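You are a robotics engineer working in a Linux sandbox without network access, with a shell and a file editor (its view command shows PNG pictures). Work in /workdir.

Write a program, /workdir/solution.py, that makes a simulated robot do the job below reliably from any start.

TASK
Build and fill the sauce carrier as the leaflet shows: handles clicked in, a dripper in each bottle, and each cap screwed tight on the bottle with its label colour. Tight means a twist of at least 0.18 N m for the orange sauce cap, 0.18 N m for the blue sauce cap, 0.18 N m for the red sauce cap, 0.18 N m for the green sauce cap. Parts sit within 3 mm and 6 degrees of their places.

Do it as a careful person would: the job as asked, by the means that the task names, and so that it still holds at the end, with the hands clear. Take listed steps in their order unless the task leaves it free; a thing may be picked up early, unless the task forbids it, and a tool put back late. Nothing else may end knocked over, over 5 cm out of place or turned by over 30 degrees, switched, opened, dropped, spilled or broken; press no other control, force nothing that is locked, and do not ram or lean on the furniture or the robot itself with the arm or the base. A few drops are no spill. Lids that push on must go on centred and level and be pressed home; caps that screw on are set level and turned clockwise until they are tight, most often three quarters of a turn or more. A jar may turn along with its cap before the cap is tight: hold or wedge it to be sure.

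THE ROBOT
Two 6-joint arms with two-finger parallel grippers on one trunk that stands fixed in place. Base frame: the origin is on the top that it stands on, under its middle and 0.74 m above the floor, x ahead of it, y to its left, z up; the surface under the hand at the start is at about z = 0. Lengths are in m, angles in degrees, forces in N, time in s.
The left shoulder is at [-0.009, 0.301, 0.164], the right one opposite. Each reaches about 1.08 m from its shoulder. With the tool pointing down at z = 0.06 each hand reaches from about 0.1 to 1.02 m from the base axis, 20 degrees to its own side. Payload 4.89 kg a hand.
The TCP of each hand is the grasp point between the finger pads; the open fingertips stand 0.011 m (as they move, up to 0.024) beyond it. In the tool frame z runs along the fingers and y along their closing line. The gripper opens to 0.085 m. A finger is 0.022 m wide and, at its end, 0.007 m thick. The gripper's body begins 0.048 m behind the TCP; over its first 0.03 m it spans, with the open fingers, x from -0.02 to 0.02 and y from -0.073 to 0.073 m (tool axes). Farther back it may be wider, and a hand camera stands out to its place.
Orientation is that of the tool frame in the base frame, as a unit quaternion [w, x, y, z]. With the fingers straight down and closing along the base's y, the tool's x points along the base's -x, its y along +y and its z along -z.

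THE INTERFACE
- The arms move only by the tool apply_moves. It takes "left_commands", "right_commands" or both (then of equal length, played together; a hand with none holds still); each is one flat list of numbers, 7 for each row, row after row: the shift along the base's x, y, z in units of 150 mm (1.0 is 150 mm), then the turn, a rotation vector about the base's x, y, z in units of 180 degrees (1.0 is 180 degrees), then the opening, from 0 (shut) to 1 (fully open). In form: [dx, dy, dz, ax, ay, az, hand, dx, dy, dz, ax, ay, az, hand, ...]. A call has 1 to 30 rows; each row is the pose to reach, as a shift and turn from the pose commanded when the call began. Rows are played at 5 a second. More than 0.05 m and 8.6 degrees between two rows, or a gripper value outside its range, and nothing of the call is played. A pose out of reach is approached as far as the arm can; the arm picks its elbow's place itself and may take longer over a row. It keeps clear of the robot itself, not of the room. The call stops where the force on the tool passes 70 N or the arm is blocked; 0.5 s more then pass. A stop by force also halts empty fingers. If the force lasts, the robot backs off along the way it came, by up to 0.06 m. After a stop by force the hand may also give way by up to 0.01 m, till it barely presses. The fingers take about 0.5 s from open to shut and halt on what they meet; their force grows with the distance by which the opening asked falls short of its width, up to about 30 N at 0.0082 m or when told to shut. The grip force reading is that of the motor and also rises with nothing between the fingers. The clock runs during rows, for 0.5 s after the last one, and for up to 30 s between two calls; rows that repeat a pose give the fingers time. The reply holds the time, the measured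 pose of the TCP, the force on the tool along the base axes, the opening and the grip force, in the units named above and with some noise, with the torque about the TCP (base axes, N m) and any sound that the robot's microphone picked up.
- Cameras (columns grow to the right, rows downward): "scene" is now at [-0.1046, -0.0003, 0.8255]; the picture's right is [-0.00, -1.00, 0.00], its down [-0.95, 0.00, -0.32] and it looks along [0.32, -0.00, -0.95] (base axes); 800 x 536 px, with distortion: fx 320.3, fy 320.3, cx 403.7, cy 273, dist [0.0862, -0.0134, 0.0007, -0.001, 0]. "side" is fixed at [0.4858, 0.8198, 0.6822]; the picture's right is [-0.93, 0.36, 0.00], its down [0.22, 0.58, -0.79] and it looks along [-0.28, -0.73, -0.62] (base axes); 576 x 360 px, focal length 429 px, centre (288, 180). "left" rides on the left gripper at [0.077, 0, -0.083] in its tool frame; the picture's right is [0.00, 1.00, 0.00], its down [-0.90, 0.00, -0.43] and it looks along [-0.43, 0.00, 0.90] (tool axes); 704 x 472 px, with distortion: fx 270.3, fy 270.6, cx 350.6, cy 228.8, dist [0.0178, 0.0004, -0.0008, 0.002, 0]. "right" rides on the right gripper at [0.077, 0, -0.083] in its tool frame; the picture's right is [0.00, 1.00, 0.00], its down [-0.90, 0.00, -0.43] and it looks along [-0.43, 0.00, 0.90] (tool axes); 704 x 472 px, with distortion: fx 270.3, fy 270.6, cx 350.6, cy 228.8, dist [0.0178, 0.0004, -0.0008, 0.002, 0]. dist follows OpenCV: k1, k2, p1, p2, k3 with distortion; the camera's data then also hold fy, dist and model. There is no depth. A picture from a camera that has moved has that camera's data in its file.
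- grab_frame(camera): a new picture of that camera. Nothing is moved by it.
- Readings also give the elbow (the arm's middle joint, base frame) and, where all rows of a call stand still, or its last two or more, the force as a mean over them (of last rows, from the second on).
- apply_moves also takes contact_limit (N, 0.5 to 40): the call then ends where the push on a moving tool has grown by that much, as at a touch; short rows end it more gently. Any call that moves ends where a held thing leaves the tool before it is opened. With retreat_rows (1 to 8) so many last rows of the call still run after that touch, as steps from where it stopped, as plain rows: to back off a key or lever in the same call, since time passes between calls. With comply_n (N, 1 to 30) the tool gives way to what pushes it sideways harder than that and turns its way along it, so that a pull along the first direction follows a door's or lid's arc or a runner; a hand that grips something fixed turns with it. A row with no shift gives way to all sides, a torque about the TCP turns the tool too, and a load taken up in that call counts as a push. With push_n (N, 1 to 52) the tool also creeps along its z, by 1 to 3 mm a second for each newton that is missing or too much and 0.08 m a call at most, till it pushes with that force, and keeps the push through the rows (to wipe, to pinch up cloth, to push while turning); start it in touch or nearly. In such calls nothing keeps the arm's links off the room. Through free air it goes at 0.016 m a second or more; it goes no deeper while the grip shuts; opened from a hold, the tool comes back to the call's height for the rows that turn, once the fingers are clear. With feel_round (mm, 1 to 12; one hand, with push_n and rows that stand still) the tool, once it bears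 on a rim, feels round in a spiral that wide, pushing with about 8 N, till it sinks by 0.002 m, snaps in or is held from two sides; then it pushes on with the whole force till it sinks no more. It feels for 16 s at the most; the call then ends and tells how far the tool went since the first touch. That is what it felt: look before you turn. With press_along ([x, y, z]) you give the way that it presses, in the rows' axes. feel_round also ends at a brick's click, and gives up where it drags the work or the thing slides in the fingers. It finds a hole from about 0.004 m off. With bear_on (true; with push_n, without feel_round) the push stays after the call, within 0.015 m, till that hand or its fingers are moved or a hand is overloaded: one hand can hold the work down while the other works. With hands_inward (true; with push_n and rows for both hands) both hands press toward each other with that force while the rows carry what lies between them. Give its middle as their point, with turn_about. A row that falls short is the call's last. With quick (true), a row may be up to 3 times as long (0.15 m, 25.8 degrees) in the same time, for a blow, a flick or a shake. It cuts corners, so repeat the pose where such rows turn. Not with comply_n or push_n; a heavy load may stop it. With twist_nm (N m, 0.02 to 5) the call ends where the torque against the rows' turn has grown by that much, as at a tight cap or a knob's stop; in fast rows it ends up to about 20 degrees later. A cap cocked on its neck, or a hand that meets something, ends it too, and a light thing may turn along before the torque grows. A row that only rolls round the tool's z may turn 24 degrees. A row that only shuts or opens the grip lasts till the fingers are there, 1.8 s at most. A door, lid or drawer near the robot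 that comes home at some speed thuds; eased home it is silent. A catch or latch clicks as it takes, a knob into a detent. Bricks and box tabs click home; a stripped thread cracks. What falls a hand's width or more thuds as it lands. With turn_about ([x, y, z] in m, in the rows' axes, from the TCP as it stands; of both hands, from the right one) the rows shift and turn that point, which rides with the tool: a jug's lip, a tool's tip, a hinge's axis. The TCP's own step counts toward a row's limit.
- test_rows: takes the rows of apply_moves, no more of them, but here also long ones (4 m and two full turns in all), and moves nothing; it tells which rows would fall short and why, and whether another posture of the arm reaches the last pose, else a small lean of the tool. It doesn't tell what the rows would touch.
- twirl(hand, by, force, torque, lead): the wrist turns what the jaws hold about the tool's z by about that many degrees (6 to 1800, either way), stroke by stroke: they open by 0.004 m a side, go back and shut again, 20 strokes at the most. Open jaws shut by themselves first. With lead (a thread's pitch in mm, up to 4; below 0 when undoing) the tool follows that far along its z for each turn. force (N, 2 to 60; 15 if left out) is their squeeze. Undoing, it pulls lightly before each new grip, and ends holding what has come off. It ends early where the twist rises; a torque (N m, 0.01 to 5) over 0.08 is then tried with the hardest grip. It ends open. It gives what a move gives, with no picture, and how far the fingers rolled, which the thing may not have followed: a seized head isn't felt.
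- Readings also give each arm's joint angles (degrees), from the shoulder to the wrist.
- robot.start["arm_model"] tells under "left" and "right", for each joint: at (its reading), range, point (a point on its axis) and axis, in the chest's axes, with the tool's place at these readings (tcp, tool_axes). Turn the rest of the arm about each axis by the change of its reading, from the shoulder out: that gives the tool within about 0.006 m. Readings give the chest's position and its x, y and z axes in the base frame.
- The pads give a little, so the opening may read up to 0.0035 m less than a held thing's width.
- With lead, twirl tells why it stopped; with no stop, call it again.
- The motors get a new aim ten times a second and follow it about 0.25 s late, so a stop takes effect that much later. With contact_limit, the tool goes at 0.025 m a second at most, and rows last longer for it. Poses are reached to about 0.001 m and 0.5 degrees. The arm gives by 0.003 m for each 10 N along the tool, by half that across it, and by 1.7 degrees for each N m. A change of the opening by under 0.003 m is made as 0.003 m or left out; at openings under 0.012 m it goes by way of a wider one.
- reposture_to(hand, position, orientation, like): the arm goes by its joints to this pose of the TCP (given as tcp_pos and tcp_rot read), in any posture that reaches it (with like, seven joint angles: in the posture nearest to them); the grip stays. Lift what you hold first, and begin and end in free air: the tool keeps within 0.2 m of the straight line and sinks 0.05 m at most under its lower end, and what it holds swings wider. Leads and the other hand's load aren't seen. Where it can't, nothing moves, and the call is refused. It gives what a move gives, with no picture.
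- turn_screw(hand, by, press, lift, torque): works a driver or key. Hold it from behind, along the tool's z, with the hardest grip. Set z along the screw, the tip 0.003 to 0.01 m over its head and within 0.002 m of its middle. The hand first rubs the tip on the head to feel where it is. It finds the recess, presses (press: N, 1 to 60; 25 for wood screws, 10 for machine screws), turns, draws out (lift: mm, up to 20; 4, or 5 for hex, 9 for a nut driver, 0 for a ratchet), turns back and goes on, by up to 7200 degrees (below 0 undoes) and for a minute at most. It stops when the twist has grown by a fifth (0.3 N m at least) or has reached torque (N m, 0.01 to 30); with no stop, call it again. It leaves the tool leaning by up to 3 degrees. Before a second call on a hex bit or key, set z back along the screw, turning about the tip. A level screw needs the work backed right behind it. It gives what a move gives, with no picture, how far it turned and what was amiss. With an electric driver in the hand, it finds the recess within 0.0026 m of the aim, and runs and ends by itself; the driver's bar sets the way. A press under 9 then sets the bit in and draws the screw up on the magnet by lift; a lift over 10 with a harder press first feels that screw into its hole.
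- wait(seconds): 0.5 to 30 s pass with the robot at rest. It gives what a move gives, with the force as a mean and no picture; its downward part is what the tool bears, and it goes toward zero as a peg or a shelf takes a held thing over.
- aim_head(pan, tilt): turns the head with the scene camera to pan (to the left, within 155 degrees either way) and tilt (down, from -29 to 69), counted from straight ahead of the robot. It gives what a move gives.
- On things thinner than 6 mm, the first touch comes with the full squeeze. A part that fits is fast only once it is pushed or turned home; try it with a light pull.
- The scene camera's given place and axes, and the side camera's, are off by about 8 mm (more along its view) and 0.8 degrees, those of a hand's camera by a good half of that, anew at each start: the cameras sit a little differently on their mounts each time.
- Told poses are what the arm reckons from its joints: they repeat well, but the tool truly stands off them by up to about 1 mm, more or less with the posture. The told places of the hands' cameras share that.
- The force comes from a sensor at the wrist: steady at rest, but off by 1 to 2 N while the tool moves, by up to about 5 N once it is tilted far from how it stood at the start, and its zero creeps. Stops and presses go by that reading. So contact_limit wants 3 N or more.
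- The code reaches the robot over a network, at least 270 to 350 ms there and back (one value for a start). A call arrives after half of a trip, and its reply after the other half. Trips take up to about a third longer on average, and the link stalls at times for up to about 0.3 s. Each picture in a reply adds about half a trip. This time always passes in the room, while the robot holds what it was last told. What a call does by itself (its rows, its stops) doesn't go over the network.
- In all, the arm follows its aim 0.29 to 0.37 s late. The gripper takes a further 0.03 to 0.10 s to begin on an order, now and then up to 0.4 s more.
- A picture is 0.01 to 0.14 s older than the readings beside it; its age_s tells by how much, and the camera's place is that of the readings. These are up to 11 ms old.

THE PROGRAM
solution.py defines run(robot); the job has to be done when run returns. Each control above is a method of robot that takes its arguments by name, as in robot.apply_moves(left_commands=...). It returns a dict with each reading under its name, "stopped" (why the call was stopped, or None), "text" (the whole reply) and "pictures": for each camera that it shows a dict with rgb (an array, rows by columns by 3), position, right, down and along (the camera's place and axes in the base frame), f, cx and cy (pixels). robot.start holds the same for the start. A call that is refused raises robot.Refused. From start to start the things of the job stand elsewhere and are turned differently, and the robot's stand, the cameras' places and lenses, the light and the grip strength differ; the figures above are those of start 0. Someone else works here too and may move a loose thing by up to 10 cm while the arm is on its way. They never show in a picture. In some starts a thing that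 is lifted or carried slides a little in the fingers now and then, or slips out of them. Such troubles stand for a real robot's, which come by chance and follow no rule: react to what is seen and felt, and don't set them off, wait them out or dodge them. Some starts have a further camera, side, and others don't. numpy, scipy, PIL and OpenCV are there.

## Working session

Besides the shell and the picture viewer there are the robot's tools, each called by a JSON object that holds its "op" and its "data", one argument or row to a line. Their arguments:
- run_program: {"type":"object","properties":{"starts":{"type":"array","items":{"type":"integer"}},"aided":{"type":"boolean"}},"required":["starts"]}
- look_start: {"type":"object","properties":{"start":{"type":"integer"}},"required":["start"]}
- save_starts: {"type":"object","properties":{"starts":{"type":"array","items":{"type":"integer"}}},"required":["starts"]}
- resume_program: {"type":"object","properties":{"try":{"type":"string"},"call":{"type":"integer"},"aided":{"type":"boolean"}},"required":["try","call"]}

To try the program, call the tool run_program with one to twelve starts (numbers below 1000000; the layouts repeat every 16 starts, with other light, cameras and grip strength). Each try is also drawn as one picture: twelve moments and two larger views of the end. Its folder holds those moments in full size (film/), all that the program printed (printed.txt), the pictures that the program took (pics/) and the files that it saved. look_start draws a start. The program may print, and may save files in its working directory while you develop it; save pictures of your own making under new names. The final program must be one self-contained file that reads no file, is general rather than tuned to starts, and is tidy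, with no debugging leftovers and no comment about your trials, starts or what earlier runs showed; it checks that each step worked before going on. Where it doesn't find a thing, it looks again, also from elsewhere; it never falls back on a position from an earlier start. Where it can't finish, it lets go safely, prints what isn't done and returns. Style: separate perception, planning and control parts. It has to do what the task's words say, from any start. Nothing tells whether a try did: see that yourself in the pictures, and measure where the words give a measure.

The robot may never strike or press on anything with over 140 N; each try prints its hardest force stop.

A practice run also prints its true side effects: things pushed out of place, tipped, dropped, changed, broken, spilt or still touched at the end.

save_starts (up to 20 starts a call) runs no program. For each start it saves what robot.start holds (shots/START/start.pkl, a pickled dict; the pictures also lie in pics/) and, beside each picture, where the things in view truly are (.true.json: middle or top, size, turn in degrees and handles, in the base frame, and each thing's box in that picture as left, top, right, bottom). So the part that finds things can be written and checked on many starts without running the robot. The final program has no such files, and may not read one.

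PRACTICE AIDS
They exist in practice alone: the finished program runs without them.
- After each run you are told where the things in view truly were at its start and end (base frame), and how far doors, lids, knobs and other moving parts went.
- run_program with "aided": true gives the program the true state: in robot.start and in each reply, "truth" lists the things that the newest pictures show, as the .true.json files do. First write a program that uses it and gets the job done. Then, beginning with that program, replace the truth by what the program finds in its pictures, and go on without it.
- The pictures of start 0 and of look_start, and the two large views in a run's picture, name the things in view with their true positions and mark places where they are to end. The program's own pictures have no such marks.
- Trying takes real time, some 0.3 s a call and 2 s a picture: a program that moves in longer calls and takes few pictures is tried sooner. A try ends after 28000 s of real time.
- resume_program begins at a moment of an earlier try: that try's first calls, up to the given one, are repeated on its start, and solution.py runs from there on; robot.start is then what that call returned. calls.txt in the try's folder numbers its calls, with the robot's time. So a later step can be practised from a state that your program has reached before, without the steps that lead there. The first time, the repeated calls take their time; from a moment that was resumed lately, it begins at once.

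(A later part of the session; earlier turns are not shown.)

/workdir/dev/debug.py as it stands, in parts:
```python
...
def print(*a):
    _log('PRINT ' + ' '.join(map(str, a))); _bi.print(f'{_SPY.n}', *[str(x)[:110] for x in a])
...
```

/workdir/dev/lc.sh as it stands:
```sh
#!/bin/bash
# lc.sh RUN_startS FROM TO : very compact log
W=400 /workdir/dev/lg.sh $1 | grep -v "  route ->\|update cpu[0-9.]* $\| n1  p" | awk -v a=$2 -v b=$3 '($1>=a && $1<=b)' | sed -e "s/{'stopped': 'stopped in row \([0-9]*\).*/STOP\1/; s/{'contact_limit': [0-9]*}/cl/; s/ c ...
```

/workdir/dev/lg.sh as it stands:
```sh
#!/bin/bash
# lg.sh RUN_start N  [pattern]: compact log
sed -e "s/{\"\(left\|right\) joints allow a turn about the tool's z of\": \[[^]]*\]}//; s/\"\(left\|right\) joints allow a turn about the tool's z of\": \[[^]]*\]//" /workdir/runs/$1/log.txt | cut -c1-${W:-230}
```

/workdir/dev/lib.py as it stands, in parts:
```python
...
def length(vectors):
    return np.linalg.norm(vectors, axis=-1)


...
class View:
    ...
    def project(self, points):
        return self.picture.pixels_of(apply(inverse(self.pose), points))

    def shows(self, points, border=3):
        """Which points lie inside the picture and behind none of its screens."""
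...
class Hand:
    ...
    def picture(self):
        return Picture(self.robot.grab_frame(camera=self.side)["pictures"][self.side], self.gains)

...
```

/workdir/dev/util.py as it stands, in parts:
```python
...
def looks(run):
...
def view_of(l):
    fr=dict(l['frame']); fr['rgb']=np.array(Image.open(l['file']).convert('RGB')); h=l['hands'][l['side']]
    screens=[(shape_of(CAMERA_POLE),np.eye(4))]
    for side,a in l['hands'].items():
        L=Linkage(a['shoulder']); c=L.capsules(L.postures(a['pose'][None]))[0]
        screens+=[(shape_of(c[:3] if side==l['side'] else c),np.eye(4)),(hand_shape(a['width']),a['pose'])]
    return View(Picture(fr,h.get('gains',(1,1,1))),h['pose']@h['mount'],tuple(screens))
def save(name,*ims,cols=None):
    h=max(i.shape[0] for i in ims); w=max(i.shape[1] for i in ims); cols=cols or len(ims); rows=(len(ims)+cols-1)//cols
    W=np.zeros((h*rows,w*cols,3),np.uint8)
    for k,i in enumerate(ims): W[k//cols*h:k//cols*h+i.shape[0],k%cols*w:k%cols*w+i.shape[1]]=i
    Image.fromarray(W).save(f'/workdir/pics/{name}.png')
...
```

```bash
cd /workdir && cat src/g_plans.py
```

```text
# ======================================================================================
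# Planning: the steps, and which hand does them how
# ======================================================================================

STAND_OFF = 0.07
LIFT = 0.06
HOVER = 0.022
FINGER_PLAY = 0.014
CAP_GRIP = 0.006


@dataclass(frozen=True)
class Seat:
    """Where the leaflet puts a part in the base's frame (mm, degrees).

    The part slides in by `depth`. Once it is within `slack` of its place, it is past all edges.
    """
    kind: Kind
    place: tuple
    depth: float
    slack: float
    yaw: float = 0.0
    sauce: str = ""

    def __str__(self):
        return f"{self.sauce} {self.kind.name}".strip()

    def pose_on(self, base_pose):
        return base_pose @ standing(np.array(self.place) * MM, self.yaw * DEG)

    def takes(self, thing):
        return thing.kind is self.kind and thing.state == LOOSE and thing.sauce in ("", self.sauce)


CELLS = tuple(zip(SAUCES, (-85.5, -28.5, 28.5, 85.5)))
LEAFLET_STEPS = ([Seat(SLAT, (0, y, 12), 60, 12) for y in (-30.65, 30.65)],
                 [Seat(DIVIDER, (x, 0, 12), 55, 14, yaw=90) for x in (0, -57, 57)],
                 [Seat(BOTTLE, (x, 0, 12), 60, 14, sauce=sauce) for sauce, x in CELLS],
                 [Seat(DRIPPER, (x, 0, 145), 9, 3, sauce=sauce) for sauce, x in CELLS],
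                 [Seat(CAP, (x, 0, 146), 21, 5, sauce=sauce) for sauce, x in CELLS],
                 [Seat(HANDLE, (x, 0, 53), 19, 8) for x in (-128.4, 128.4)])
SEATS = [seat for step in LEAFLET_STEPS for seat in step]


@lru_cache(maxsize=None)
def grips_of(kind):
    """The pinch of each grip, and the tool's poses in the part's frame by grip and spin."""
    pinches, grips = [], []
    for pinch in kind.pinches:
        frame = shift(np.array(pinch.point) * MM) @ turn(np.array(pinch.turned) * DEG) @ TOOL_DOWN
        for lean in sorted({sign * lean for lean in pinch.leans for sign in (1, -1)}):
            grip = frame @ turn(Y * lean * DEG) @ shift(Z * (pinch.bite * MM - fingertip(pinch.width * MM)))
            pinches.append(pinch)
            grips.append(turn(np.outer(kind.spins, Z * DEG)) @ grip)
    return pinches, np.array(grips)


@dataclass
class Transfer:
    """One hand takes a part by `grip` and sets it down at `goal @ spin`."""
    side: str
    pinch: Pinch
    grip: np.ndarray
    goal: np.ndarray
    spin: np.ndarray
    cost: float


class Planner:
    """Chooses hands, grips, viewpoints and ways.

    `posture_of(side)` tells where an arm is now. It shuns the postures in which an arm was `hindered`.
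    """

    def __init__(self, scene, linkages, posture_of):
        self.scene, self.linkages, self.posture_of = scene, linkages, posture_of
        self.hindered = {side: [] for side in SIDES}

    def room(self, side, other_parked=True):
        """The room for one arm, with the other arm parked or where it is now."""
        other = OTHER[side]
        posture = (self.parking(other) if other_parked else self.posture_of(other))[None]
        hand = apply(self.linkages[other].poses(posture)[0], HAND_CAPSULES[:, :6].reshape(-1, 3))
        slim_pole = CAMERA_POLE - np.r_[np.zeros(6), Room.robot_berth / 2]
        capsules = np.r_[slim_pole, self.linkages[other].capsules(posture)[0],
                         np.c_[hand.reshape(-1, 6), HAND_CAPSULES[:, 6]]]
        room = Room(self.linkages[side], self.obstacles(), capsules)
        for leaflet in self.scene.all_of(LEAFLET):
            room.strip, room.wall = leaflet.middle[1] + np.array([-0.8, 0.8]), leaflet.corners[:, 0].max() + 0.03
        return room

    def obstacles(self, *without):
        return [thing for thing in self.scene.things if thing.state != HELD and thing not in without]

    def from_shoulders(self, points):
        return np.min([length(points[..., :2] - linkage.shoulder[:2]) for linkage in self.linkages.values()], axis=0)

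    def in_order(self, seats, base):
        """The seats, with those last whose parts would stand in the way of a shoulder's housing."""
        return sorted(seats, key=lambda seat: self.from_shoulders(seat.pose_on(base.pose)[:3, 3])
                      < Linkage.HOUSING_SWEEP + 0.035)

    def free_headings(self, side):
        return Room(self.linkages[side], self.obstacles(), CAMERA_POLE).free_headings(self.posture_of(side))

    def parking(self, side):
        """The posture in which an arm is least in the other's way."""
        heading = np.clip(self.linkages[side].outward * 150 * DEG, *self.free_headings(side))
        return np.array([heading, 0.36, CRUISE, 0, 0, 0])

    def station_costs(self, side, poses, lines):
        """The cost of working at each tool pose, and the postures there; infinite where it can't.

        Each of the `lines` is (things, opening, function): the function gives poses that the
        tool must be able to pass too.
        """
        linkage, (low, high) = self.linkages[side], self.free_headings(side)
        postures, gaps = linkage.postures(poses), np.full(len(poses), 0.012)
        room = self.room(side)
        for room.things, opening, passes in lines:
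            for share in 0, 1, 0.3, 0.6:
                alive = gaps > MM
                if alive.any():
                    passed = linkage.postures(passes(poses[alive], share))
                    same_turn = np.abs(passed - postures[alive]).max(axis=1) < 1
                    usable = same_turn & (low <= passed[:, 0]) & (passed[:, 0] <= high)
                    gaps[alive] = np.minimum(gaps[alive], room.clearance(passed, opening)) * usable
        tilts = np.arccos(np.clip(-poses[:, 2, 2], -1, 1))
        risks = sum(np.exp(-length((postures - other) * TRAVEL_WEIGHTS) / 0.5) for other in self.hindered[side])
        return np.where(gaps > MM, 1.5 * tilts + 30 * (0.012 - gaps) + risks, np.inf), postures

    def holds(self, side, kind, pose, rise, things, fitting):
        """The costs and postures, by grip and spin, of holding a part at this pose."""
        pinches, grips = grips_of(kind)
        costs, postures = np.full(grips.shape[:2], np.inf), np.zeros(grips.shape[:2] + (6,))
        for rank, pinch in list(enumerate(kind.pinches))[not is_upright(pose):1 if fitting else None]:
            chosen = np.array([[other is pinch] for other in pinches]) & (np.abs((pose @ grips)[..., 2, 1]) < 0.22)
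            if chosen.any():
                costs[chosen], postures[chosen] = self.station_costs(side, pose @ grips[chosen], [
                    (things + [Thing(kind, pose)], min(pinch.width * MM + FINGER_PLAY, FULLY_OPEN),
                     lambda poses, share: backed_off(poses, share * STAND_OFF)),
                    (things, pinch.width * MM, lambda poses, share: raised(poses, share * rise))])
                costs[chosen] += 0.3 * rank
        return costs, postures

    def _best_transfer(self, kind, picks, places, goal):
        pinches, grips = grips_of(kind)
        options = []
        for side in picks.keys() & places.keys():
            (pick_costs, starts), (place_costs, ends) = picks[side], places[side]
            travel = (length((starts - self.posture_of(side)) * TRAVEL_WEIGHTS)[:, :, None]
                      + length((starts[:, :, None] - ends[:, None]) * TRAVEL_WEIGHTS))
            costs = pick_costs[:, :, None] + 1.2 * place_costs[:, None] + 0.12 * travel
            grip, first, last = np.unravel_index(np.argmin(costs), costs.shape)
            options.append(Transfer(side, pinches[grip], grips[grip, first], goal,
                                    grips[grip, last] @ inverse(grips[grip, first]), costs.min()))
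        return min((option for option in options if option.cost < np.inf), key=lambda o: o.cost, default=None)

    def _able_hands(self, kind, pose, rise, things, fitting=False):
        holds = {side: self.holds(side, kind, pose, rise, things, fitting) for side in SIDES}
        return {side: hold for side, hold in holds.items() if hold[0].min() < np.inf}

    def transfer(self, thing, goal, rise):
        """How to bring a part to its goal, or to a spot from where that can be done; else None.

        On that spot it may have to be set down in each of its rests in turn, till it stands upright.
        """
        kind, things = thing.kind, self.obstacles(thing)
        picks = self._able_hands(kind, thing.pose, LIFT, things)
        places = self._able_hands(kind, goal, rise, things, fitting=True) if picks else {}
        direct = self._best_transfer(kind, picks, places, goal)
        if direct or not places:
            return direct
        onward = [(spot, [places]) for spot in self.free_spots(kind, things, (thing.middle + goal[:3, 3]) / 2)]
        for rest in kind.resting_poses:
            for spot, ends in onward:
                stops = []
                for pose in self.roomy_poses(kind, things, spot, rest) if ends else ():
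                    stop = self._able_hands(kind, pose, LIFT, things)
                    if any(self._best_transfer(kind, stop, end, None) for end in ends):
                        first_leg = self._best_transfer(kind, picks, stop, pose)
                        if first_leg:
                            return first_leg
                        stops.append(stop)
                ends[:] = stops
        return None

    def roomy_poses(self, kind, things, spot, rest):
        """The poses in which a part can be put on a spot in this rest, with some room all round.

        A handle stands nowhere but in its rack.
        """
        if kind is HANDLE and is_upright(rest):
            yield from self.scene.sockets_for(kind)
            return
        robot = np.vstack([CAMERA_POLE] + [np.r_[linkage.shoulder * [1, 1, 0], linkage.shoulder, 0.075]
                                           for linkage in self.linkages.values()])
        for yaw in np.arange(1 if kind.is_round and is_upright(rest) else 8) * 45 * DEG:
            pose = standing(spot, yaw) @ rest
            points = apply(pose, kind.shape.surface[::3])
            probes = points * [1, 1, 0] + (spot[2] + 5 * MM) * Z + np.resize(0.012 * circle(7), points.shape)
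            if (capsule_gaps(np.c_[probes, 0 * probes[:, 0]][None], robot)[0] > BERTH
                    and all(thing.distance(probes).min() > 4 * MM for thing in things)
                    and (points[:, 2].max() < 0.08 or self.from_shoulders(spot) > Linkage.HOUSING_SWEEP + 0.035)):
                yield pose

    def free_spots(self, kind, things, near):
        """Some spots on the bare table or a tray with room to stand a part, the nearest first."""
        sides = [linkage.shoulder[1] for linkage in self.linkages.values()]
        spots = grid(np.arange(0.05, 0.46, 0.05), np.arange(min(sides), max(sides), 0.05), [0])
        spots[:, 2] = self.scene.floor_at(spots)
        for middle, radius in self.scene.haunts(*self.scene.missing(*PARTS)):
            spots = spots[length(spots - middle) > radius]
        free = (spot for spot in spots[np.argsort(length(spots - near))]
                if list(self.roomy_poses(kind, things, spot, kind.resting_poses[0])))
        return itertools.islice(free, 30)

    def turning(self, top):
        """The hand and the range of postures for turning a cap with its top at this point, or None."""
        options = []
        for side, linkage in self.linkages.items():
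            postures = np.repeat(linkage.postures((shift(top + CAP_GRIP * Z) @ TOOL_DOWN)[None]), 35, axis=0)
            postures[:, 5] = np.linspace(165, -165, 35) * DEG
            costs, _ = self.station_costs(side, linkage.poses(postures), [
                (self.obstacles(), CAP_WIDTH + FINGER_PLAY, lambda poses, share: backed_off(poses, share * STAND_OFF))])
            for able, run in itertools.groupby(zip(costs < np.inf, postures), key=lambda pair: pair[0]):
                run = np.array([posture for _, posture in run])
                if able and len(run) > 9:
                    travel = length((run[0] - self.posture_of(side)) * TRAVEL_WEIGHTS)
                    options.append((travel - 0.1 * len(run), side, run))
        return min(options, key=lambda option: option[0])[1:] if options else None

    def pressing(self, part):
        """The hand and tool pose for pressing on a part's top with shut fingers, or None."""
        top = part.pose @ shift(part.kind.shape.bounds.high * Z)
        poses = np.array([top @ turn(Z * spin) @ TOOL_DOWN @ turn(Y * lean) @ shift(-fingertip(0) * Z)
                          for spin, lean in grid((0, 90, 180, 270), (0, 12, -12)) * DEG])
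        lines = [(self.obstacles(part), 0, lambda poses, share: backed_off(poses, share * STAND_OFF))]
        options = [(cost + 0.12 * length((posture - self.posture_of(side)) * TRAVEL_WEIGHTS), side, pose)
                   for side in SIDES for cost, posture, pose in zip(*self.station_costs(side, poses, lines), poses)]
        cost, side, pose = min(options, key=lambda option: option[0])
        return (side, pose) if cost < np.inf else None

    def can_finish_on(self, base_pose):
        """Whether the caps and handles, which need the most room, can be fitted with the base about here."""
        return all(self._with_filled_base(shift(error) @ base_pose).can_finish() for error in circle(3) * 5 * MM)

    def _with_filled_base(self, base_pose):
        """A planner for the time when the bottles stand in the base, and both arms face it."""
        scene = Scene()
        scene.things = [thing for thing in self.scene.sure_of(LEAFLET, HANDLE, *TRAYS) if thing.state == LOOSE]
        scene.things += [Thing(BASE, base_pose)]
        scene.things += [Thing(seat.kind, seat.pose_on(base_pose)) for seat in SEATS if seat.kind in (BOTTLE, CAP)]
        return Planner(scene, self.linkages, lambda side: self.linkages[side].postures((base_pose @ TOOL_DOWN)[None])[0])

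    def can_finish(self):
        seats, base = LEAFLET_STEPS[-1], self.scene.all_of(BASE)[0]
        return (all(self.turning(cap.top) for cap in self.scene.all_of(CAP))
                and all(self.transfer(handle, seat.pose_on(base.pose), seat.depth * MM + HOVER)
                        for handle in self.scene.all_of(HANDLE) for seat in seats))

    def base_shift(self, base):
        """The smallest slide of the base that brings all its seats within reach, or None."""
        things = [thing for thing in self.obstacles(base) if thing.state == LOOSE]
        offsets = np.vstack([0 * Z] + [circle(12) * radius * MM for radius in (15, 30, 46, 70, 95)])
        steps = np.array([np.r_[offset, angle * DEG * Z] for offset in offsets for angle in range(-56, 57, 14)])
        picks = self._able_hands(BASE, base.pose, 0, self.obstacles(base))
        sizes = (length(steps[:, :3]) / 0.05) ** 4 + (steps[:, 5] / (30 * DEG)) ** 4
        for step in steps[np.argsort(sizes)] if picks else ():
            way = np.array([nudged(base.pose, step * share) for share in (1, 0.7, 0.4)])
            swept = apply(way, BASE.shape.points[::5])
            if all(thing.distance(swept).min() > 6 * MM for thing in things) and self.can_finish_on(way[0]):
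                slide = self._best_transfer(BASE, picks, self._able_hands(BASE, way[0], 0, things), way[0])
                if slide and slide.spin[0, 0] > 0:
                    return slide
        return None

    def viewpoints(self, target, nearest, earlier_eyes):
        """The (side, posture) pairs for a look at the target, the best first."""
        poses = np.array([standing(target, yaw) @ turn(Y * tilt) @ backed_off(TOOL_DOWN, distance) for
                          yaw, tilt, distance in grid(np.arange(12) * 30 * DEG, np.arange(-2, 3) * 18 * DEG,
                                                      nearest + np.array([0, 0.08, 0.15]))])
        poses = poses[poses[:, 2, 3] > 0.92 * nearest]
        eyes = (poses @ NOMINAL_MOUNT)[:, :3, 3]
        spots = target + np.r_[0.02 * circle(3), 0.09 * circle(5)]
        rays = np.linspace(eyes[:, None], spots, 12)[2:-1].transpose(1, 2, 0, 3)
        rays = np.concatenate([rays, 0 * rays[..., :1]], axis=-1)
        novelty = sum(np.exp(-(length(eyes - eye) / 0.09) ** 2) for eye in earlier_eyes)
        options = []
        for side in SIDES:
            room = self.room(side)
            costs, postures = self.station_costs(side, poses, [(room.things, FULLY_OPEN, lambda poses, _: poses)])
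            own = self.linkages[side].capsules(postures)[:, :Linkage.ELBOW]
            hidden = np.mean([np.min([capsule_gaps(ray, own), capsule_gaps(ray, room.capsules),
                                      room.gaps_to_things(ray)], axis=0) < 0.005
                              for ray in rays.swapaxes(0, 1)], axis=0)
            costs = (0.3 * costs + 2 * hidden + novelty + 3 * length(eyes - target)
                     + 0.4 * length((postures - self.posture_of(side)) * TRAVEL_WEIGHTS))
            options += [(cost, side, posture) for cost, posture in zip(costs, postures) if cost < np.inf]
        return [option[1:] for option in sorted(options, key=lambda option: option[0])]

    def next_target(self, kinds, looks):
        """The spot where missing things most likely are, given the (view, target) looks so far."""
        spots = grid(np.arange(-0.15, 0.5, 0.04), np.arange(-0.6, 1.1, 0.04), [0.02])
        known = self.scene.all_of(*FIXTURES)
        anchors = [thing.middle for thing in known] or [np.array([0.3, 0.2, 0])]
        odds = np.exp(-cdist(spots, anchors).min(axis=1) / 0.3)
        sweep = 0.25
        if set(kinds) & set(FIXTURES):
            sweep = 0.14
            odds *= np.exp(-((spots[:, 0] - 0.38) / 0.2) ** 2)
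            for thing in self.scene.sure_of(*FIXTURES):
                odds *= np.clip(thing.distance(spots) / 0.12, 0.02, 1)
        for middle, radius in self.scene.haunts(*kinds):
            odds += 20 * np.exp(-(length(spots - middle) / (radius + 0.05)) ** 2)
        for view, target in looks:
            apart = length(spots - target)
            odds *= 1 - 0.9 * view.shows(spots) * np.exp(-(apart / sweep) ** 4)
            odds *= 1 - 0.6 * np.exp(-(apart / 0.08) ** 2)
        return spots[np.argmax(odds)]
```

```bash
cd /workdir && dev/lc.sh 028_start68 419 432 | cut -c1-220; cat src/f_arm.py
```

```text
419 go_to_see [ 0.37 -0.16 0.02] 0.1400 [[ 0.34 -0.32 0.24]]
419 route [-0.99 0.7 0.24 0. 0. 2.56] [-0.87 0.64 0.24 0. 0. 2.97] 0.0332 []
420 mv l n6 p[ 370.5 -160.3 160.8] w33.2 F[ 1.3 0.4 -0.3] T[-0.03 0.19 0.01] 
421 go_to_see [ 0.33 -0.4 0.02] 0.1400 [[ 0.34 -0.32 0.24],[ 0.41 -0.23 0.24]]
421 route [-0.88 0.64 0.24 -0.01 0. 2.97] [-1.1 0.85 0.24 0. 0. 2.67] 0.0332 []
422 mv l n8 p[ 329.5 -399.6 159.2] w33.2 F[1. 0.5 0.2] T[-0.05 0.14 0. ] 
423 go_to_see [ 0.37 -0.08 0.02] 0.1400 [[ 0.34 -0.32 0.24],[ 0.41 -0.23 0.24],[ 0.34 -0.48 0.24]]
423 route [-1.1 0.85 0.24 0. -0. 2.67] [-0.79 0.57 0.24 -0. -0. -0.26] 0.0332 []
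424 mv l n22 p[370.3 -81.1 160.5] w33.7 F[ 0.5 -1.8 1.8] T[-0.04 0.22 0.03] 
425 go_to_see [ 0.09 -0.4 0.02] 0.1400 [[ 0.34 -0.32 0.24],[ 0.41 -0.23 0.24],[ 0.34 -0.48 0.24],[ 0.33 -0.02 0.24]]
425 route [-0.79 0.57 0.24 0. -0. -0.27] [-1.24 0.49 0.29 -0.6 -0.19 -0.27] 0.0337 []
426 mv l n10 p[ 89.6 -228.6 282.6] w33.2 F[-0.2 1.1 0.4] T[-0.1 0. 0.06] {'heard': 'thud'}
427 mv l n2 p[ 89.9 -229.7 255.6] w33.2 F[0.3 0.9 1.1] T[-0.03 0.02 0.03] 
428 go_to_see [ 0.17 -0.04 0.02] 0.1400 [[ 0.34 -0.32 0.24],[ 0.41 -0.23 0.24],[ 0.34 -0.48 0.24],[ 0.33 -0.02 0.24]]
428 route [-1.24 0.49 0.29 -0.6 -0.19 -0.27] [-1.05 0.45 0.32 -0. -0. -0.52] 0.0332 []
429 mv l n7 p[170.1 -40.2 239.3] w33.2 F[0.7 0.8 0.1] T[-0.1 0.1 0. ] 
430 go_to_see [ 0.09 -0.2 0.02] 0.1400 [[ 0.34 -0.32 0.24],[ 0.41 -0.23 0.24],[ 0.34 -0.48 0.24],[ 0.33 -0.02 0.24]]
430 route [-1.05 0.45 0.32 -0.01 -0. -0.53] [-1.3 0.61 0.24 0. -0. -2.88] 0.0332 []
431 mv l n21 p[ 89.9 -199.8 160. ] w33.2 F[0.9 1.4 0.4] T[-0.2 0.13 -0.01] 
432 go_to_see [ 0.05 -0.36 0.02] 0.1400 [[ 0.34 -0.32 0.24],[ 0.41 -0.23 0.24],[ 0.34 -0.48 0.24],[ 0.33 -0.02 0.24]]
432 route [-1.31 0.61 0.24 -0. 0. -2.88] [-1.17 0.58 0.17 -0.41 -0.49 -0.82] 0.0332 []


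# ======================================================================================
# Planning: the arms and the room that they need
# ======================================================================================

TOOL_DOWN = turn(Y * np.pi)
CRUISE = 0.42
BERTH = 0.02
TRAVEL_WEIGHTS = np.array([0.6, 1, 1, 0.33, 0.33, 0.2])

# A capsule is a row of seven numbers: two end points and a radius.
CAMERA_POLE = np.array([[0, 0, 0, 0, 0, 0.075, 0.058], [-0.1, 0, 0.11, 0.055, 0, 0.11, 0.033],
                        [-0.01, 0, 0.12, -0.17, 0, 0.85, 0.03]])
HAND_CAPSULES = np.array([[-0.03, 0, -0.1, 0.08, 0, -0.1, 0.036], [0, -0.05, -0.055, 0, 0.05, -0.055, 0.04],
                          [0, -0.04, -0.01, 0, 0.04, -0.01, 0.03]])


class Linkage:
    """One arm, elbow up and wrist outward.

    A posture is the arm's heading, the reach and height of the wrist from the shoulder, and the
    tool's pitch, roll and spin from straight down. The methods take and give stacks of them.
    """

    UPPER_ARM, FOREARM, OFFSET, WRIST, TOOL = 0.425, 0.392, 0.134, 0.1, 0.242
    LOW = np.array([-168 * DEG, 0.06, -0.1, -100 * DEG, -72 * DEG, -172 * DEG])
    HIGH = np.array([168 * DEG, 0.92, 0.47, 100 * DEG, 72 * DEG, 172 * DEG])
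    COLUMN, HOUSING, UPPER, ELBOW, LOWER = range(5)
    HOUSING_SWEEP = 0.225

    def __init__(self, shoulder):
        self.shoulder = np.asarray(shoulder, float)
        self.outward = np.sign(shoulder[1])

    def _angles(self, postures):
        """The upper arm's angle from upright, and the elbow's bend."""
        reach, height, pitch = postures.T[1:4]
        out, up = reach - self.WRIST * np.cos(pitch), height + self.WRIST * np.sin(pitch)
        excess = out ** 2 + up ** 2 - self.UPPER_ARM ** 2 - self.FOREARM ** 2
        bend = np.arccos(np.clip(excess / (2 * self.UPPER_ARM * self.FOREARM), -1, 1))
        lead = np.arctan2(self.FOREARM * np.sin(bend), self.UPPER_ARM + self.FOREARM * np.cos(bend))
        return np.arctan2(out, up) - lead, bend

    def _wrists(self, postures):
        heading, reach, height = postures.T[:3, :, None]
        ahead = np.cos(heading) * X + np.sin(heading) * Y
        aside = self.outward * np.cross(ahead, Z)
        return self.shoulder + reach * ahead + self.OFFSET * aside + height * Z, ahead, aside

    def poses(self, postures):
        turned = Rotation.from_rotvec(postures[:, :1] * Z) * Rotation.from_euler("YXZ", postures[:, 3:])
        return shift(self._wrists(postures)[0]) @ turn(turned.as_rotvec()) @ TOOL_DOWN @ shift(self.TOOL * Z)

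    def postures(self, poses):
        """The nearest posture for each tool pose; `allows` tells whether it is a real one."""
        x, y, z = (poses[:, :3, 3] - self.TOOL * poses[:, :3, 2] - self.shoulder).T
        reach = np.sqrt(np.maximum(x * x + y * y - self.OFFSET ** 2, 0))
        heading = wrapped(np.arctan2(y, x) + self.outward * np.arctan2(self.OFFSET, reach))
        local = turn(-heading[:, None] * Z) @ poses @ TOOL_DOWN
        return np.c_[heading, reach, z, np.arctan2(local[:, 0, 2], local[:, 2, 2]),
                     np.arcsin(np.clip(-local[:, 1, 2], -1, 1)), np.arctan2(local[:, 1, 0], local[:, 1, 1])]

    def allows(self, postures):
        upper, bend = self._angles(postures)
        wrist_bend = upper + bend - postures[:, 3]
        return (np.all((postures >= self.LOW) & (postures <= self.HIGH), axis=1)
                & (np.abs(upper) < 90 * DEG) & (bend > 20 * DEG) & (bend < 160 * DEG)
                & (wrist_bend > -60 * DEG) & (wrist_bend < 265 * DEG))

    def capsules(self, postures):
        """Column, shoulder housing, upper arm, elbow, forearm and three wrist links, by posture."""
        wrist, ahead, aside = self._wrists(postures)
        upper, pitch = self._angles(postures)[0][:, None], postures[:, 3:4]
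        shoulder, tool = self.shoulder + 0 * wrist, self.poses(postures)[:, :3, 2]
        elbow = shoulder + self.UPPER_ARM * (np.sin(upper) * ahead + np.cos(upper) * Z)
        knuckle = wrist - self.WRIST * (np.cos(pitch) * ahead - np.sin(pitch) * Z)
        links = [(shoulder - 0.16 * Z, shoulder + 0.02 * Z, 0.063),
                 (shoulder + 0.038 * aside, shoulder + 0.158 * aside, 0.06),
                 (shoulder + 0.138 * aside, elbow + 0.138 * aside, 0.05),
                 (elbow + 0.027 * aside, elbow + 0.147 * aside, 0.055),
                 (elbow + 0.007 * aside, knuckle - 0.127 * aside, 0.04),
                 (knuckle - 0.147 * aside, knuckle, 0.041), (knuckle, wrist, 0.043),
                 (wrist - 0.02 * tool, wrist + 0.14 * tool, 0.041)]
        return np.stack([np.c_[start, end, np.full(len(end), radius)] for start, end, radius in links], axis=1)


def beads(capsules, count):
    """Spheres (x, y, z, radius) along capsules; the capsules' axis of the array becomes theirs."""
    first, last = capsules[..., [0, 1, 2, 6]], capsules[..., 3:]
    return np.concatenate(list(np.linspace(first, last, count)), axis=-2)


def capsule_gaps(spheres, capsules):
    """By posture, the least gap between any of its spheres and any of its capsules."""
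    axes = capsules[..., None, :, 3:6] - capsules[..., None, :, :3]
    offsets = spheres[..., None, :3] - capsules[..., None, :, :3]
    along = np.clip(np.sum(offsets * axes, axis=-1) / np.sum(axes * axes, axis=-1), 0, 1)
    gaps = length(offsets - along[..., None] * axes) - spheres[..., 3:] - capsules[..., None, :, 6]
    return gaps.min(axis=(1, 2))


def shape_of(capsules):
    shape = Shape()
    for capsule in capsules:
        axis, radius = capsule[3:6] - capsule[:3], capsule[6] / MM
        frame = shift(capsule[:3]) @ turn(Rotation.align_vectors([axis], [Z])[0].as_rotvec())
        shape.lathe([(-0.7 * radius, radius), (length(axis) / MM + 0.7 * radius, radius)], frame)
    return shape


@lru_cache(maxsize=None)
def hand_spheres(width):
    """Spheres that fill the fingers, the palm and the camera's housings, in the tool frame."""
    spheres = []
    for box in hand_shape(width).solids + CAMERA_HOUSINGS.solids:
        size = box.high - box.low
        counts = np.ceil(size / np.clip(1.4 * size.min(), 0.008, 0.021)).astype(int)
        middles = box.low + (grid(*map(np.arange, counts)) + 0.5) * size / counts
        spheres.append(np.c_[middles, np.full(len(middles), 0.35 * length(size / counts))])
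    return np.vstack(spheres)


@dataclass
class Room:
    """What one arm has to keep clear of: things, capsules, and the planes round its work.

    Only the `strip` of the table (from y, to y) is known; elsewhere the hand stays high.
    """
    linkage: Linkage
    things: list
    capsules: np.ndarray
    strip: tuple = (0, 0)
    wall: float = 0.6
    ceiling = 0.68
    unknown_height = 0.27
    robot_berth = 0.031
    housing_bulge = 0.026

    def gaps_to_things(self, spheres):
        gaps = np.full(spheres.shape[:-1], 2 * BERTH)
        for thing in self.things:
            shape = thing.kind.shape
            extent = length(shape.bounds.high - shape.middle)
            near = length(spheres[..., :3] - thing.middle) - spheres[..., 3] < extent + gaps
            local = apply(inverse(thing.pose), spheres[near, :3])
            nearer = shape.bounds.distance(local) - spheres[near, 3] < gaps[near]
            near[near] = nearer
            if nearer.any():
                gaps[near] = np.minimum(gaps[near], shape.distance(local[nearer]) - spheres[near, 3])
        return gaps.min(axis=-1)

    def clearance(self, postures, width, load=np.zeros((0, 3))):
        """By posture, the least gap round the arm, the hand and the points of its load."""
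        result = np.full(len(postures), -1.0)
        allowed = self.linkage.allows(postures)
        if not allowed.any():
            return result
        own, poses = self.linkage.capsules(postures[allowed]), self.linkage.poses(postures[allowed])
        held = np.r_[hand_spheres(round(width, 3)), np.c_[load, np.zeros(len(load))]]
        hand = np.dstack([apply(poses, held[:, :3]), np.tile(held[:, 3], (len(poses), 1))])
        front = np.hstack([hand, beads(own[:, Linkage.LOWER + 1:], 5)])
        moving = np.hstack([front, beads(own[:, Linkage.UPPER:Linkage.LOWER + 1], 9)])
        bulky = beads(own[:, Linkage.ELBOW:-1], 9) + [0, 0, 0, self.housing_bulge]
        x, y, z, radius = np.moveaxis(front, -1, 0)
        floor = np.where((self.strip[0] < y) & (y < self.strip[1]), 0, self.unknown_height)
        planes = np.min([z - floor, self.wall - x, self.ceiling - z] - radius, axis=(0, 2))
        robot = np.min([capsule_gaps(moving, self.capsules), capsule_gaps(front, own[:, :Linkage.ELBOW]),
                        capsule_gaps(hand, own[:, [Linkage.LOWER]]) + 0.01], axis=0)
        things = self.gaps_to_things(np.hstack([moving, bulky]))
        result[allowed] = np.min([planes, things, 3 * (robot - self.robot_berth)], axis=0)
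        return result

    def free_headings(self, posture):
        """The range that the arm can swing through before its shoulder housing nears a thing."""
        ends = []
        for limit in Linkage.LOW[0], Linkage.HIGH[0]:
            sweep = np.linspace(posture, np.r_[limit, posture[1:]], 240)
            gaps = self.gaps_to_things(beads(self.linkage.capsules(sweep)[:, [Linkage.HOUSING]], 4))
            ends.append(sweep[np.cumprod(gaps >= min(gaps[0], 0.6 * BERTH)).sum() - 1, 0])
        return ends

    def _waypoints(self, ends, count=200):
        """Postures to pass through: above both ends of a way, and scattered round them."""
        above = [np.r_[end[:2], height, end[3:5] * level, end[5]] for end in ends for level in (1, 0)
                 for height in np.arange(CRUISE, min(end[2] + 0.01, CRUISE - 0.01), -0.035)]
        low, high = ends.min(axis=0) - 0.7, ends.max(axis=0) + 0.7
        low[1:5], high[1:5] = (0.22, 0.24, 0, 0), (0.65, CRUISE + 0.01, 0, 0)
        return np.r_[np.unique(np.round(above, 3), axis=0), np.random.default_rng(0).uniform(low, high, (count, 6))]

    def route(self, start, goal, width, load=np.zeros((0, 3))):
        """The postures to go through from start to goal, or None if no free way is found.

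        The way keeps a full berth, but for its ends, which may be in tight places. A load is carried low.
        """
        ends = np.array([start, goal])
        end_gaps = self.clearance(ends, width, load)
        extra = self._waypoints(ends)
        low, high = self.free_headings(start) + np.array([-3, 3]) * DEG
        if not low < goal[0] < high:
            return None
        extra[:, 0] = np.clip(extra[:, 0], low, high)
        nodes = np.r_[ends, extra[self.clearance(extra, width, load) > min(BERTH, end_gaps.max())]]

        @lru_cache(maxsize=None)
        def is_free(a, b):
            way = np.linspace(nodes[a], nodes[b], int(lengths[a, b] / 0.014))
            from_ends = cdist(way * TRAVEL_WEIGHTS, ends * TRAVEL_WEIGHTS)
            needed = np.minimum((end_gaps - 1.5 * MM + np.maximum(from_ends - 0.06, 0) / 6).min(axis=1), BERTH)
            return all(np.all(self.clearance(way[first::4], width, load) >= needed[first::4])
                       for first in (2, 0, 1, 3))

        lengths = cdist(nodes * TRAVEL_WEIGHTS, nodes * TRAVEL_WEIGHTS) + 0.1
        costs = lengths * np.exp(2 * bool(len(load)) * np.add.outer(nodes[:, 2], nodes[:, 2]))
        for _ in range(500):
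            totals, previous = dijkstra(costs, indices=1, return_predecessors=True)
            if np.isinf(totals[0]):
                break
            path = [0]
            while path[-1] != 1:
                path.append(previous[path[-1]])
            blocked = next((leg for leg in zip(path, path[1:]) if not is_free(*sorted(leg))), None)
            if blocked is None:
                return nodes[path[1:]]
            costs[blocked] = costs[blocked[::-1]] = 0
        return None
```

```bash
cd /workdir && cat > dev/tmp.py <<'E'
from util import *
ims=[]
for l in looks('028_start68'):
    if 337<=l['n']<=395:
        v=view_of(l); p=np.array([.390,-.179,.014]); px=v.project(p[None])[0]; d=length(p-v.eye)
        if v.shows(p[None])[0]:
            print(l['n'],px,d)
            x,y=px.astype(int); im=v.picture.rgb[max(y-30,0):y+30,max(x-30,0):x+30].clip(0,255).astype(np.uint8)
            im=cv2.resize(im,None,fx=4,fy=4,interpolation=cv2.INTER_CUBIC); cv2.putText(im,f"{l['n']} {d:.2f}",(2,14),0,.5,(255,0,0),1); ims.append(im)
save('a',*ims,cols=5)
E
cd dev && python tmp.py
```

```text
337 [368.79 297.04] 0.41506153745218394
339 [524.78 156.55] 0.27235891912681054
341 [571.71 289.14] 0.3676912672657977
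347 [343.43 294.64] 0.39631896792184496
351 [279.16 113.4 ] 0.38976902173878125
358 [187.67 292.16] 0.5968108914884029
373 [191.06 154.55] 0.26726598509805355
385 [551.33 279.74] 0.5674158384704058
393 [335.49 220.35] 0.24996746377633614
395 [359.13 229.12] 0.19690489483821502
```

View /workdir/pics/a.png

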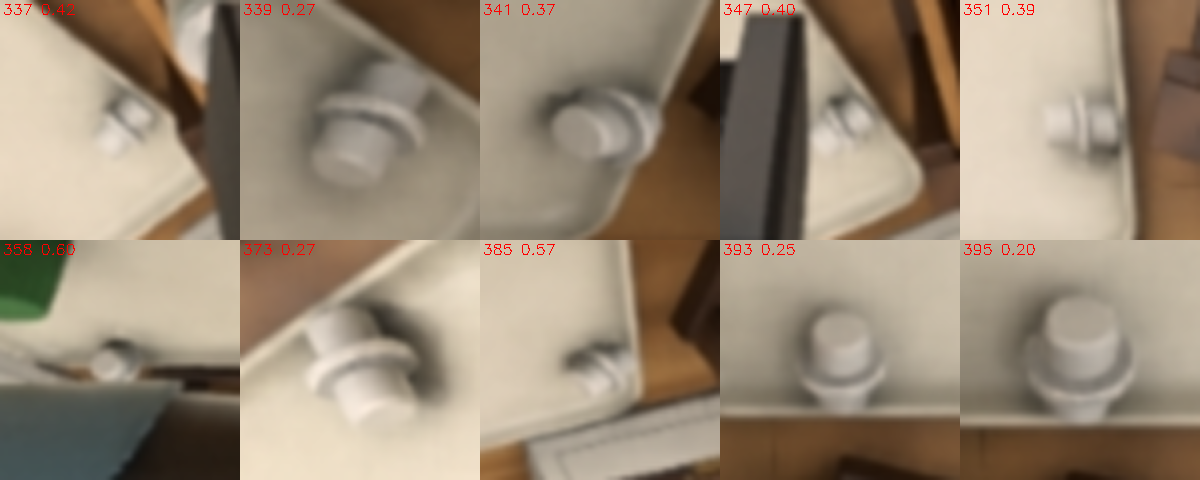

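```bash
cd /workdir && cat src/c_kit.py
```

```text
# ======================================================================================
# The kit and the hand
# ======================================================================================

def mirrored(spans_list, axis):
    """The boxes and their mirror images along one axis."""
    flipped = [[(-high, -low) if index == axis else (low, high)
                for index, (low, high) in enumerate(spans)] for spans in spans_list]
    return list(spans_list) + flipped


def base_shape():
    end = [[(119.3, 137.3), (-45, 45), (12, 72)], [(112.1, 119.3), (-26.9, 26.9), (12, 72)]]
    end += mirrored([[(112.1, 119.3), (34.4, 45), (12, 72)]], 1)
    shape = Shape(2.5).boxes([[(-137.3, 137.3), (-48, 48), (0, 12)]] + mirrored(end, 0))
    for hole in grid((-128.4, 128.4), (-28.1, 28.1), [0]):
        shape.rings([(72, 3.5)], shift(hole * MM))
    return shape


def slat_shape():
    teeth = mirrored([[(3.6, 53.4), (-3, 3), (0, 55)], [(60.6, 118), (-3, 3), (0, 55)]], 0)
    return Shape(1.5).boxes([[(-118, 118), (-3, 3), (0, 30)]] + teeth)


def divider_shape():
    hooks = mirrored([[(34.3, 40), (-2.5, 2.5), (20, 30)]], 0)
    return Shape(1.25).boxes([[(-40, 40), (-2.5, 2.5), (30, 56)],
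                              [(-26.5, 26.5), (-2.5, 2.5), (0, 30)]] + hooks)


def handle_shape():
    grip, across = [(-15.4, 7.4), (15.4, 7.4)], shift(66.5 * MM * Z) @ turn(X * 90 * DEG)
    shape = Shape().lathe(grip, across).rings(grip, across)
    wire = np.array([(0, 28.1, 0), (0, 28.1, 55), (0, 26.6, 60.8), (0, 22.4, 65), (0, 16, 66.5)])
    for half in wire, wire * [1, -1, 1]:
        for start, step in zip(half, np.diff(half, axis=0)):
            frame = shift(start * MM) @ turn(-X * np.arctan2(step[1], step[2]))
            shape.lathe([(0, 2.9), (length(step), 2.9)], frame)
    return shape


def bottle_shape():
    profile = [(0, 22.6), (18, 22.6), (42, 21.6), (58, 23.2), (82, 23.2), (100, 17.8),
               (120, 10), (130, 10), (130, 10.9), (142, 10.9)]
    return Shape().lathe(profile).rings([(0, 22.6), (59.3, 23.2), (76.3, 23.2), (142, 10.9), (142, 7.4)])


def dripper_shape():
    profile = [(0, 6.75), (9.3, 6.75), (9.3, 10.1), (12, 10.1), (12, 6.15), (22, 6.15)]
    return Shape(1).lathe(profile).rings([(0, 6.75), (12, 10.1), (22, 6.15), (22, 1.7)])


def cap_shape():
    profile = [(0, 14.65), (30, 14.65)]
    return Shape(1.5).lathe(profile).rings(profile)


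def tray_shape(half_x, half_y, racks=()):
    shape = Shape(5).boxes(racks)
    floor = [[(-half_x, half_x), (-half_y, half_y), (0, 4)]]
    rims = mirrored([[(half_x - 4, half_x), (-half_y, half_y), (4, 12)]], 0)
    rims += mirrored([[(-half_x, half_x), (half_y - 4, half_y), (4, 12)]], 1)
    for x, y in (half_x, half_y), (-half_x, -half_y):
        shape.lines([(x, -0.88 * y, 12), (x, 0.88 * y, 12)])
        shape.lines([(-0.9 * x, y, 12), (0.9 * x, y, 12)])
    return shape.boxes(floor + rims, creases=False)


def leaflet_shape():
    """The room that the leaning leaflet takes, with its origin in the middle of its lower edge."""
    return Shape().boxes([[(0, 10), (-225, 225), (0, 305)]], turn(Y * 30 * DEG), creases=False)


@dataclass(frozen=True)
class Pinch:
    """A way to hold a part, in millimetres and degrees.

    The pads meet the part `width` apart, on either side of `point`, and the fingertips reach `bite`
    beyond that point. The hand comes from above and closes along the part's y, unless it is `turned`
    from there, and it may lean about its closing line by any of the `leans`.
    With `on_shoulder`, the fingertips rest on a shoulder of the part, so that it can't tilt.
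    """
    point: tuple
    width: float
    bite: float
    leans: tuple
    turned: tuple = (0, 0, 0)
    on_shoulder: bool = False


@dataclass(eq=False)
class Kind:
    """What things of one sort have in common.

    `skin` lists points of the surface (mm) that show one of the `colours`, and `tints` tell
    the sauces apart. `rests` are the turns (degrees) from upright in which it can lie, rising, and
    `spins` the turns about its own z that change nothing. Things that are hard to spot are first
    sought on their `tray`, which may have `sockets` for them (x, y in mm, yaw in degrees). A thing
    counts as seen with `least_in_sight` of its outline in sight, and `least_support` (upright, lying)
    of that on edges. Where its ends are alike in outline, `hole` tells which has a dark hole (0 below,
    1 above) and the radius of the rim round it (mm). The first of the `pinches` is the one to fit it
    with; the others, the surest first, serve to stand it up.
    """
    name: str
    count: int
    shape: Shape
    colours: tuple = ()
    skin: np.ndarray = None
    tints: tuple = ()
    rests: tuple = ((0, 0, 0),)
    spins: tuple = (0, 180)
    tray: "Kind" = None
    sockets: tuple = ()
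    viewing_distance: float = 0.24
    least_in_sight: float = 0.6
    least_support: tuple = ()
    hole: tuple = ()
    pinches: tuple = ()

    @property
    def is_round(self):
        return len(self.spins) > 2

    @property
    def sight(self):
        """How far a camera can make out such a thing."""
        return 2.2 * self.viewing_distance

    @cached_property
    def resting_poses(self):
        """One pose for each way of lying, on a floor at z = 0 with the middle over the origin."""
        turns = turn(np.array(self.rests) * DEG) @ shift(-self.shape.middle)
        return shift(-apply(turns, self.shape.corners).min(axis=1) * Z) @ turns


def band(radius, *heights):
    return np.vstack([circle(6) * radius + Z * height for height in heights])


ANY_SPIN = tuple(range(0, 360, 15))
END_TO_END, TOP_TO_BOTTOM = (0, 0, -90), (90, 0, 0)
SAUCES = ("orange", "blue", "red", "green")
RACKS = [[(50, 131.5), (-126, 126), (4, 18.5)], [(-12, 12), (-120, 120), (4, 18)],
         [(-95, -64.5), (-110, 110), (4, 22)]]
TRAY_FLOOR = 4 * MM
SOCKET_LEANS = (0, 3, -3, 6, -6, 9, -9)
CAP_WIDTH = 29.7 * MM
LOOSE, HELD, FITTED = "loose", "held", "fitted"

LEAFLET = Kind("leaflet", 1, leaflet_shape())
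BLUE_TRAY = Kind("blue tray", 1, tray_shape(147.5, 133, RACKS), ("slate",),
                 grid((-125, -40, 30), np.linspace(-110, 110, 6), [4]), spins=(0,), least_support=(0.58,))
WHITE_TRAY = Kind("white tray", 1, tray_shape(149, 120.5), ("white",),
                  grid(np.linspace(-130, 130, 5), np.linspace(-105, 105, 4), [4]),
                  least_in_sight=0.7, least_support=(0.68,))
BASE = Kind("base", 1, base_shape(), ("walnut",),
            np.r_[grid((-90, -30, 30, 90), (-20, 20), [12]), grid((-128, 128), (-40, 0, 40), [72])],
            least_in_sight=0.45, least_support=(0.58,),
            pinches=(Pinch((124.7, 0, 60), 25.2, 14, (0, 15), END_TO_END),))
SLAT = Kind("slat", 2, slat_shape(), ("wood",), grid((-105, -80, -30, 30, 80, 105), [0], (35, 54)),
            rests=((0, 0, 0), (0, 90, 0), (90, 0, 0)), tray=BLUE_TRAY, sockets=((62, 0, 90), (120, 0, 90)),
            least_in_sight=0.45, least_support=(0.45, 0.55),
            pinches=(Pinch((0, 0, 44), 6, 12, (0, 15, 30)), Pinch((20, 0, 44), 6, 10, (45, 60)),
                     Pinch((0, 0, 27.5), 55, -8.6, (45,), TOP_TO_BOTTOM),
                     Pinch((0, 0, 27.5), 55, 1.6, (0,), TOP_TO_BOTTOM)))
DIVIDER = Kind("divider", 3, divider_shape(), ("wood",), grid((-30, -10, 10, 30), [0], (36, 55)),
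               rests=((0, 0, 0), (90, 0, 0)), tray=BLUE_TRAY,
               sockets=((0, -88, 90), (0, 0, 90), (0, 88, 90)),
               least_in_sight=0.45, least_support=(0.52, 0.6),
               pinches=(Pinch((0, 0, 47), 5, 10, (0, 15, 30)), Pinch((0, 0, 30), 80, -9.1, (45,), END_TO_END),
                        Pinch((0, 0, 34), 80, -2.8, (70, 110), END_TO_END),
                        Pinch((0, 0, 34), 80, 1.1, (90,), END_TO_END)))
HANDLE = Kind("handle", 2, handle_shape(), ("red",),
              apply(turn(X * 90 * DEG), band(4, -11, 11)) + 66.5 * Z,
              rests=((0, 0, 0), (0, 86, 0)), tray=BLUE_TRAY, sockets=((-80, -60, 0), (-80, 60, 0)),
              least_support=(0.48, 0.45),
              pinches=(Pinch((0, 0, 52), 62, 9, (0, 15, 30, 45, 60)), Pinch((0, 0, 44), 62, 1, (70,)),
                       Pinch((0, 0, 42), 62, -1.8, (55,)), Pinch((0, 0, 66.5), 14.8, 3, (80, 90, 100), TOP_TO_BOTTOM),
                       Pinch((0, 28.1, 40), 5.8, 2, (70, 85, 100))))
BOTTLE = Kind("bottle", 4, bottle_shape(), ("orange", "white", "red", "green"),
              np.r_[band(16, 15), band(16, 92), band(11, 106)],
              tints=((0.33, 0.36), (0.06, 0.13), (0.78, 0.5), (0.02, 0.48)),
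              rests=((0, 0, 0), (0, 90, 0)), spins=ANY_SPIN, least_in_sight=0.7, least_support=(0.48, 0.5),
              pinches=(Pinch((0, 0, 135), 22.4, 13, (0, 15, 30)),
                       Pinch((0, 0, 66), 46.4, 14, (30, 45, 60, 90, 115)),
                       Pinch((0, 0, 70), 46.4, 6, (45, 60, 90, 115)), Pinch((0, 0, 14), 45.2, 7, (70, 90, 115))))
DRIPPER = Kind("dripper", 4, dripper_shape(), ("white",), np.r_[band(8, 12), band(4.5, 22)],
               rests=((0, 0, 0), (0, 70, 0), (0, 110, 0)), spins=ANY_SPIN,
               tray=WHITE_TRAY, viewing_distance=0.14, least_in_sight=0.8, least_support=(0.36, 0.42), hole=(1, 4),
               pinches=(Pinch((0, 0, 18), 12.5, 6.2, (0,), on_shoulder=True),
                        Pinch((0, 0, 10.7), 20.2, 3, (35, 60, 90, 120)),
                        Pinch((0, 0, 6), 20.2, 3, (90,)), Pinch((0, 0, 15.5), 20.2, 3, (90,))))
CAP = Kind("cap", 4, cap_shape(), SAUCES, np.r_[band(10, 8), band(10, 28)],
           tints=((0.46, 0.54), (-0.3, -0.32), (1.0, 0.17), (-0.32, 0.38)),
           rests=((0, 0, 0), (0, 90, 0)), spins=ANY_SPIN, least_in_sight=0.7, least_support=(0.6, 0.71),
           pinches=(Pinch((0, 0, 20), 29.7, 8, (0, 15, 30, 45, 60)),))
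TRAYS = (BLUE_TRAY, WHITE_TRAY)
FIXTURES = TRAYS + (BASE,)
PARTS = (BOTTLE, CAP, HANDLE, SLAT, DIVIDER, DRIPPER)
KINDS = FIXTURES + PARTS


@dataclass(eq=False)
class Thing:
    """One thing, as last seen.

    `extent` tells how much outline that sighting rested on, and `tints` holds the tints of all
    sightings. A thing that sits in a socket or a seat has a `carrier`, and goes along with it.
    """
    kind: Kind
    pose: np.ndarray
    tints: tuple = ()
    support: float = 0.0
    extent: float = 0.0
    sauce: str = ""
    doubted: bool = False
    state: str = LOOSE
    carrier: "Thing" = None

    @property
    def middle(self):
        return apply(self.pose, self.kind.shape.middle)

    @property
    def top(self):
        return apply(self.pose, self.kind.shape.bounds.high * Z)

    @property
    def corners(self):
        return apply(self.pose, self.kind.shape.corners)

    def distance(self, points):
        return self.kind.shape.distance(apply(inverse(self.pose), points))

    def overlaps(self, other):
        return any(a.distance(apply(b.pose, b.kind.shape.cores)).min() < -MM
                   for a, b in ((self, other), (other, self)))


def fingertip(width):
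    """How far the fingertips stand beyond the TCP at this opening."""
    return -0.0328 + np.sqrt(0.0572 ** 2 - (width / 2 - 0.0057) ** 2)


def hand_shape(width):
    """The fingers, their links and the palm in the tool frame."""
    gap, tip = width / 2 / MM, fingertip(width) / MM
    finger = [[(-11, 11), (gap, gap + 7), (tip - 37.5, tip)],
              [(-7.5, 7.5), (gap + 7, gap + 13), (tip - 37.5, tip - 6)],
              [(-14, 14), (gap, gap + 32), (tip - 55, tip - 37.5)],
              [(-19, 19), (max(gap * 0.6, 5), 72), (-90, tip - 55)]]
    return Shape(50).boxes(mirrored(finger, 1) + [[(-20, 20), (-45, 45), (-90, -54)]])


def open_fingers():
    """The edges of the fully open fingers that a hand's camera sees."""
    shape = Shape(1.5)
    for chain in ([(10.54, 49.82, -25), (10.62, 49.75, -10)],
                  [(10.81, 49.48, -1), (10.74, 49.45, 6)],
                  [(10.05, 48.91, 8.63), (10.05, 42.74, 8.57)],
                  [(6, 42.85, 10.9), (-6, 42.85, 10.9)],
                  [(-11.28, 42.98, 5), (-11.48, 43.07, -25)],
                  [(9.17, 28.03, -50.98), (8.88, 19.59, -60.48)],
                  [(11.22, 74.8, -46.08), (11.88, 74.36, -38.16)],
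                  [(8.18, 65.77, -34.24), (8.33, 60.65, -32.52)]):
        shape.lines(chain).lines(np.array(chain) * [1, -1, 1])
    return shape


OPEN_FINGERS = open_fingers()
CAMERA_HOUSINGS = Shape().boxes([[(60, 98), (-21, 21), (-120, -78)], [(-55, -33), (-20, 20), (-125, -80)]],
                                creases=False)
FULLY_OPEN = 0.085
SIDES = ("left", "right")
OTHER = {"left": "right", "right": "left"}
```

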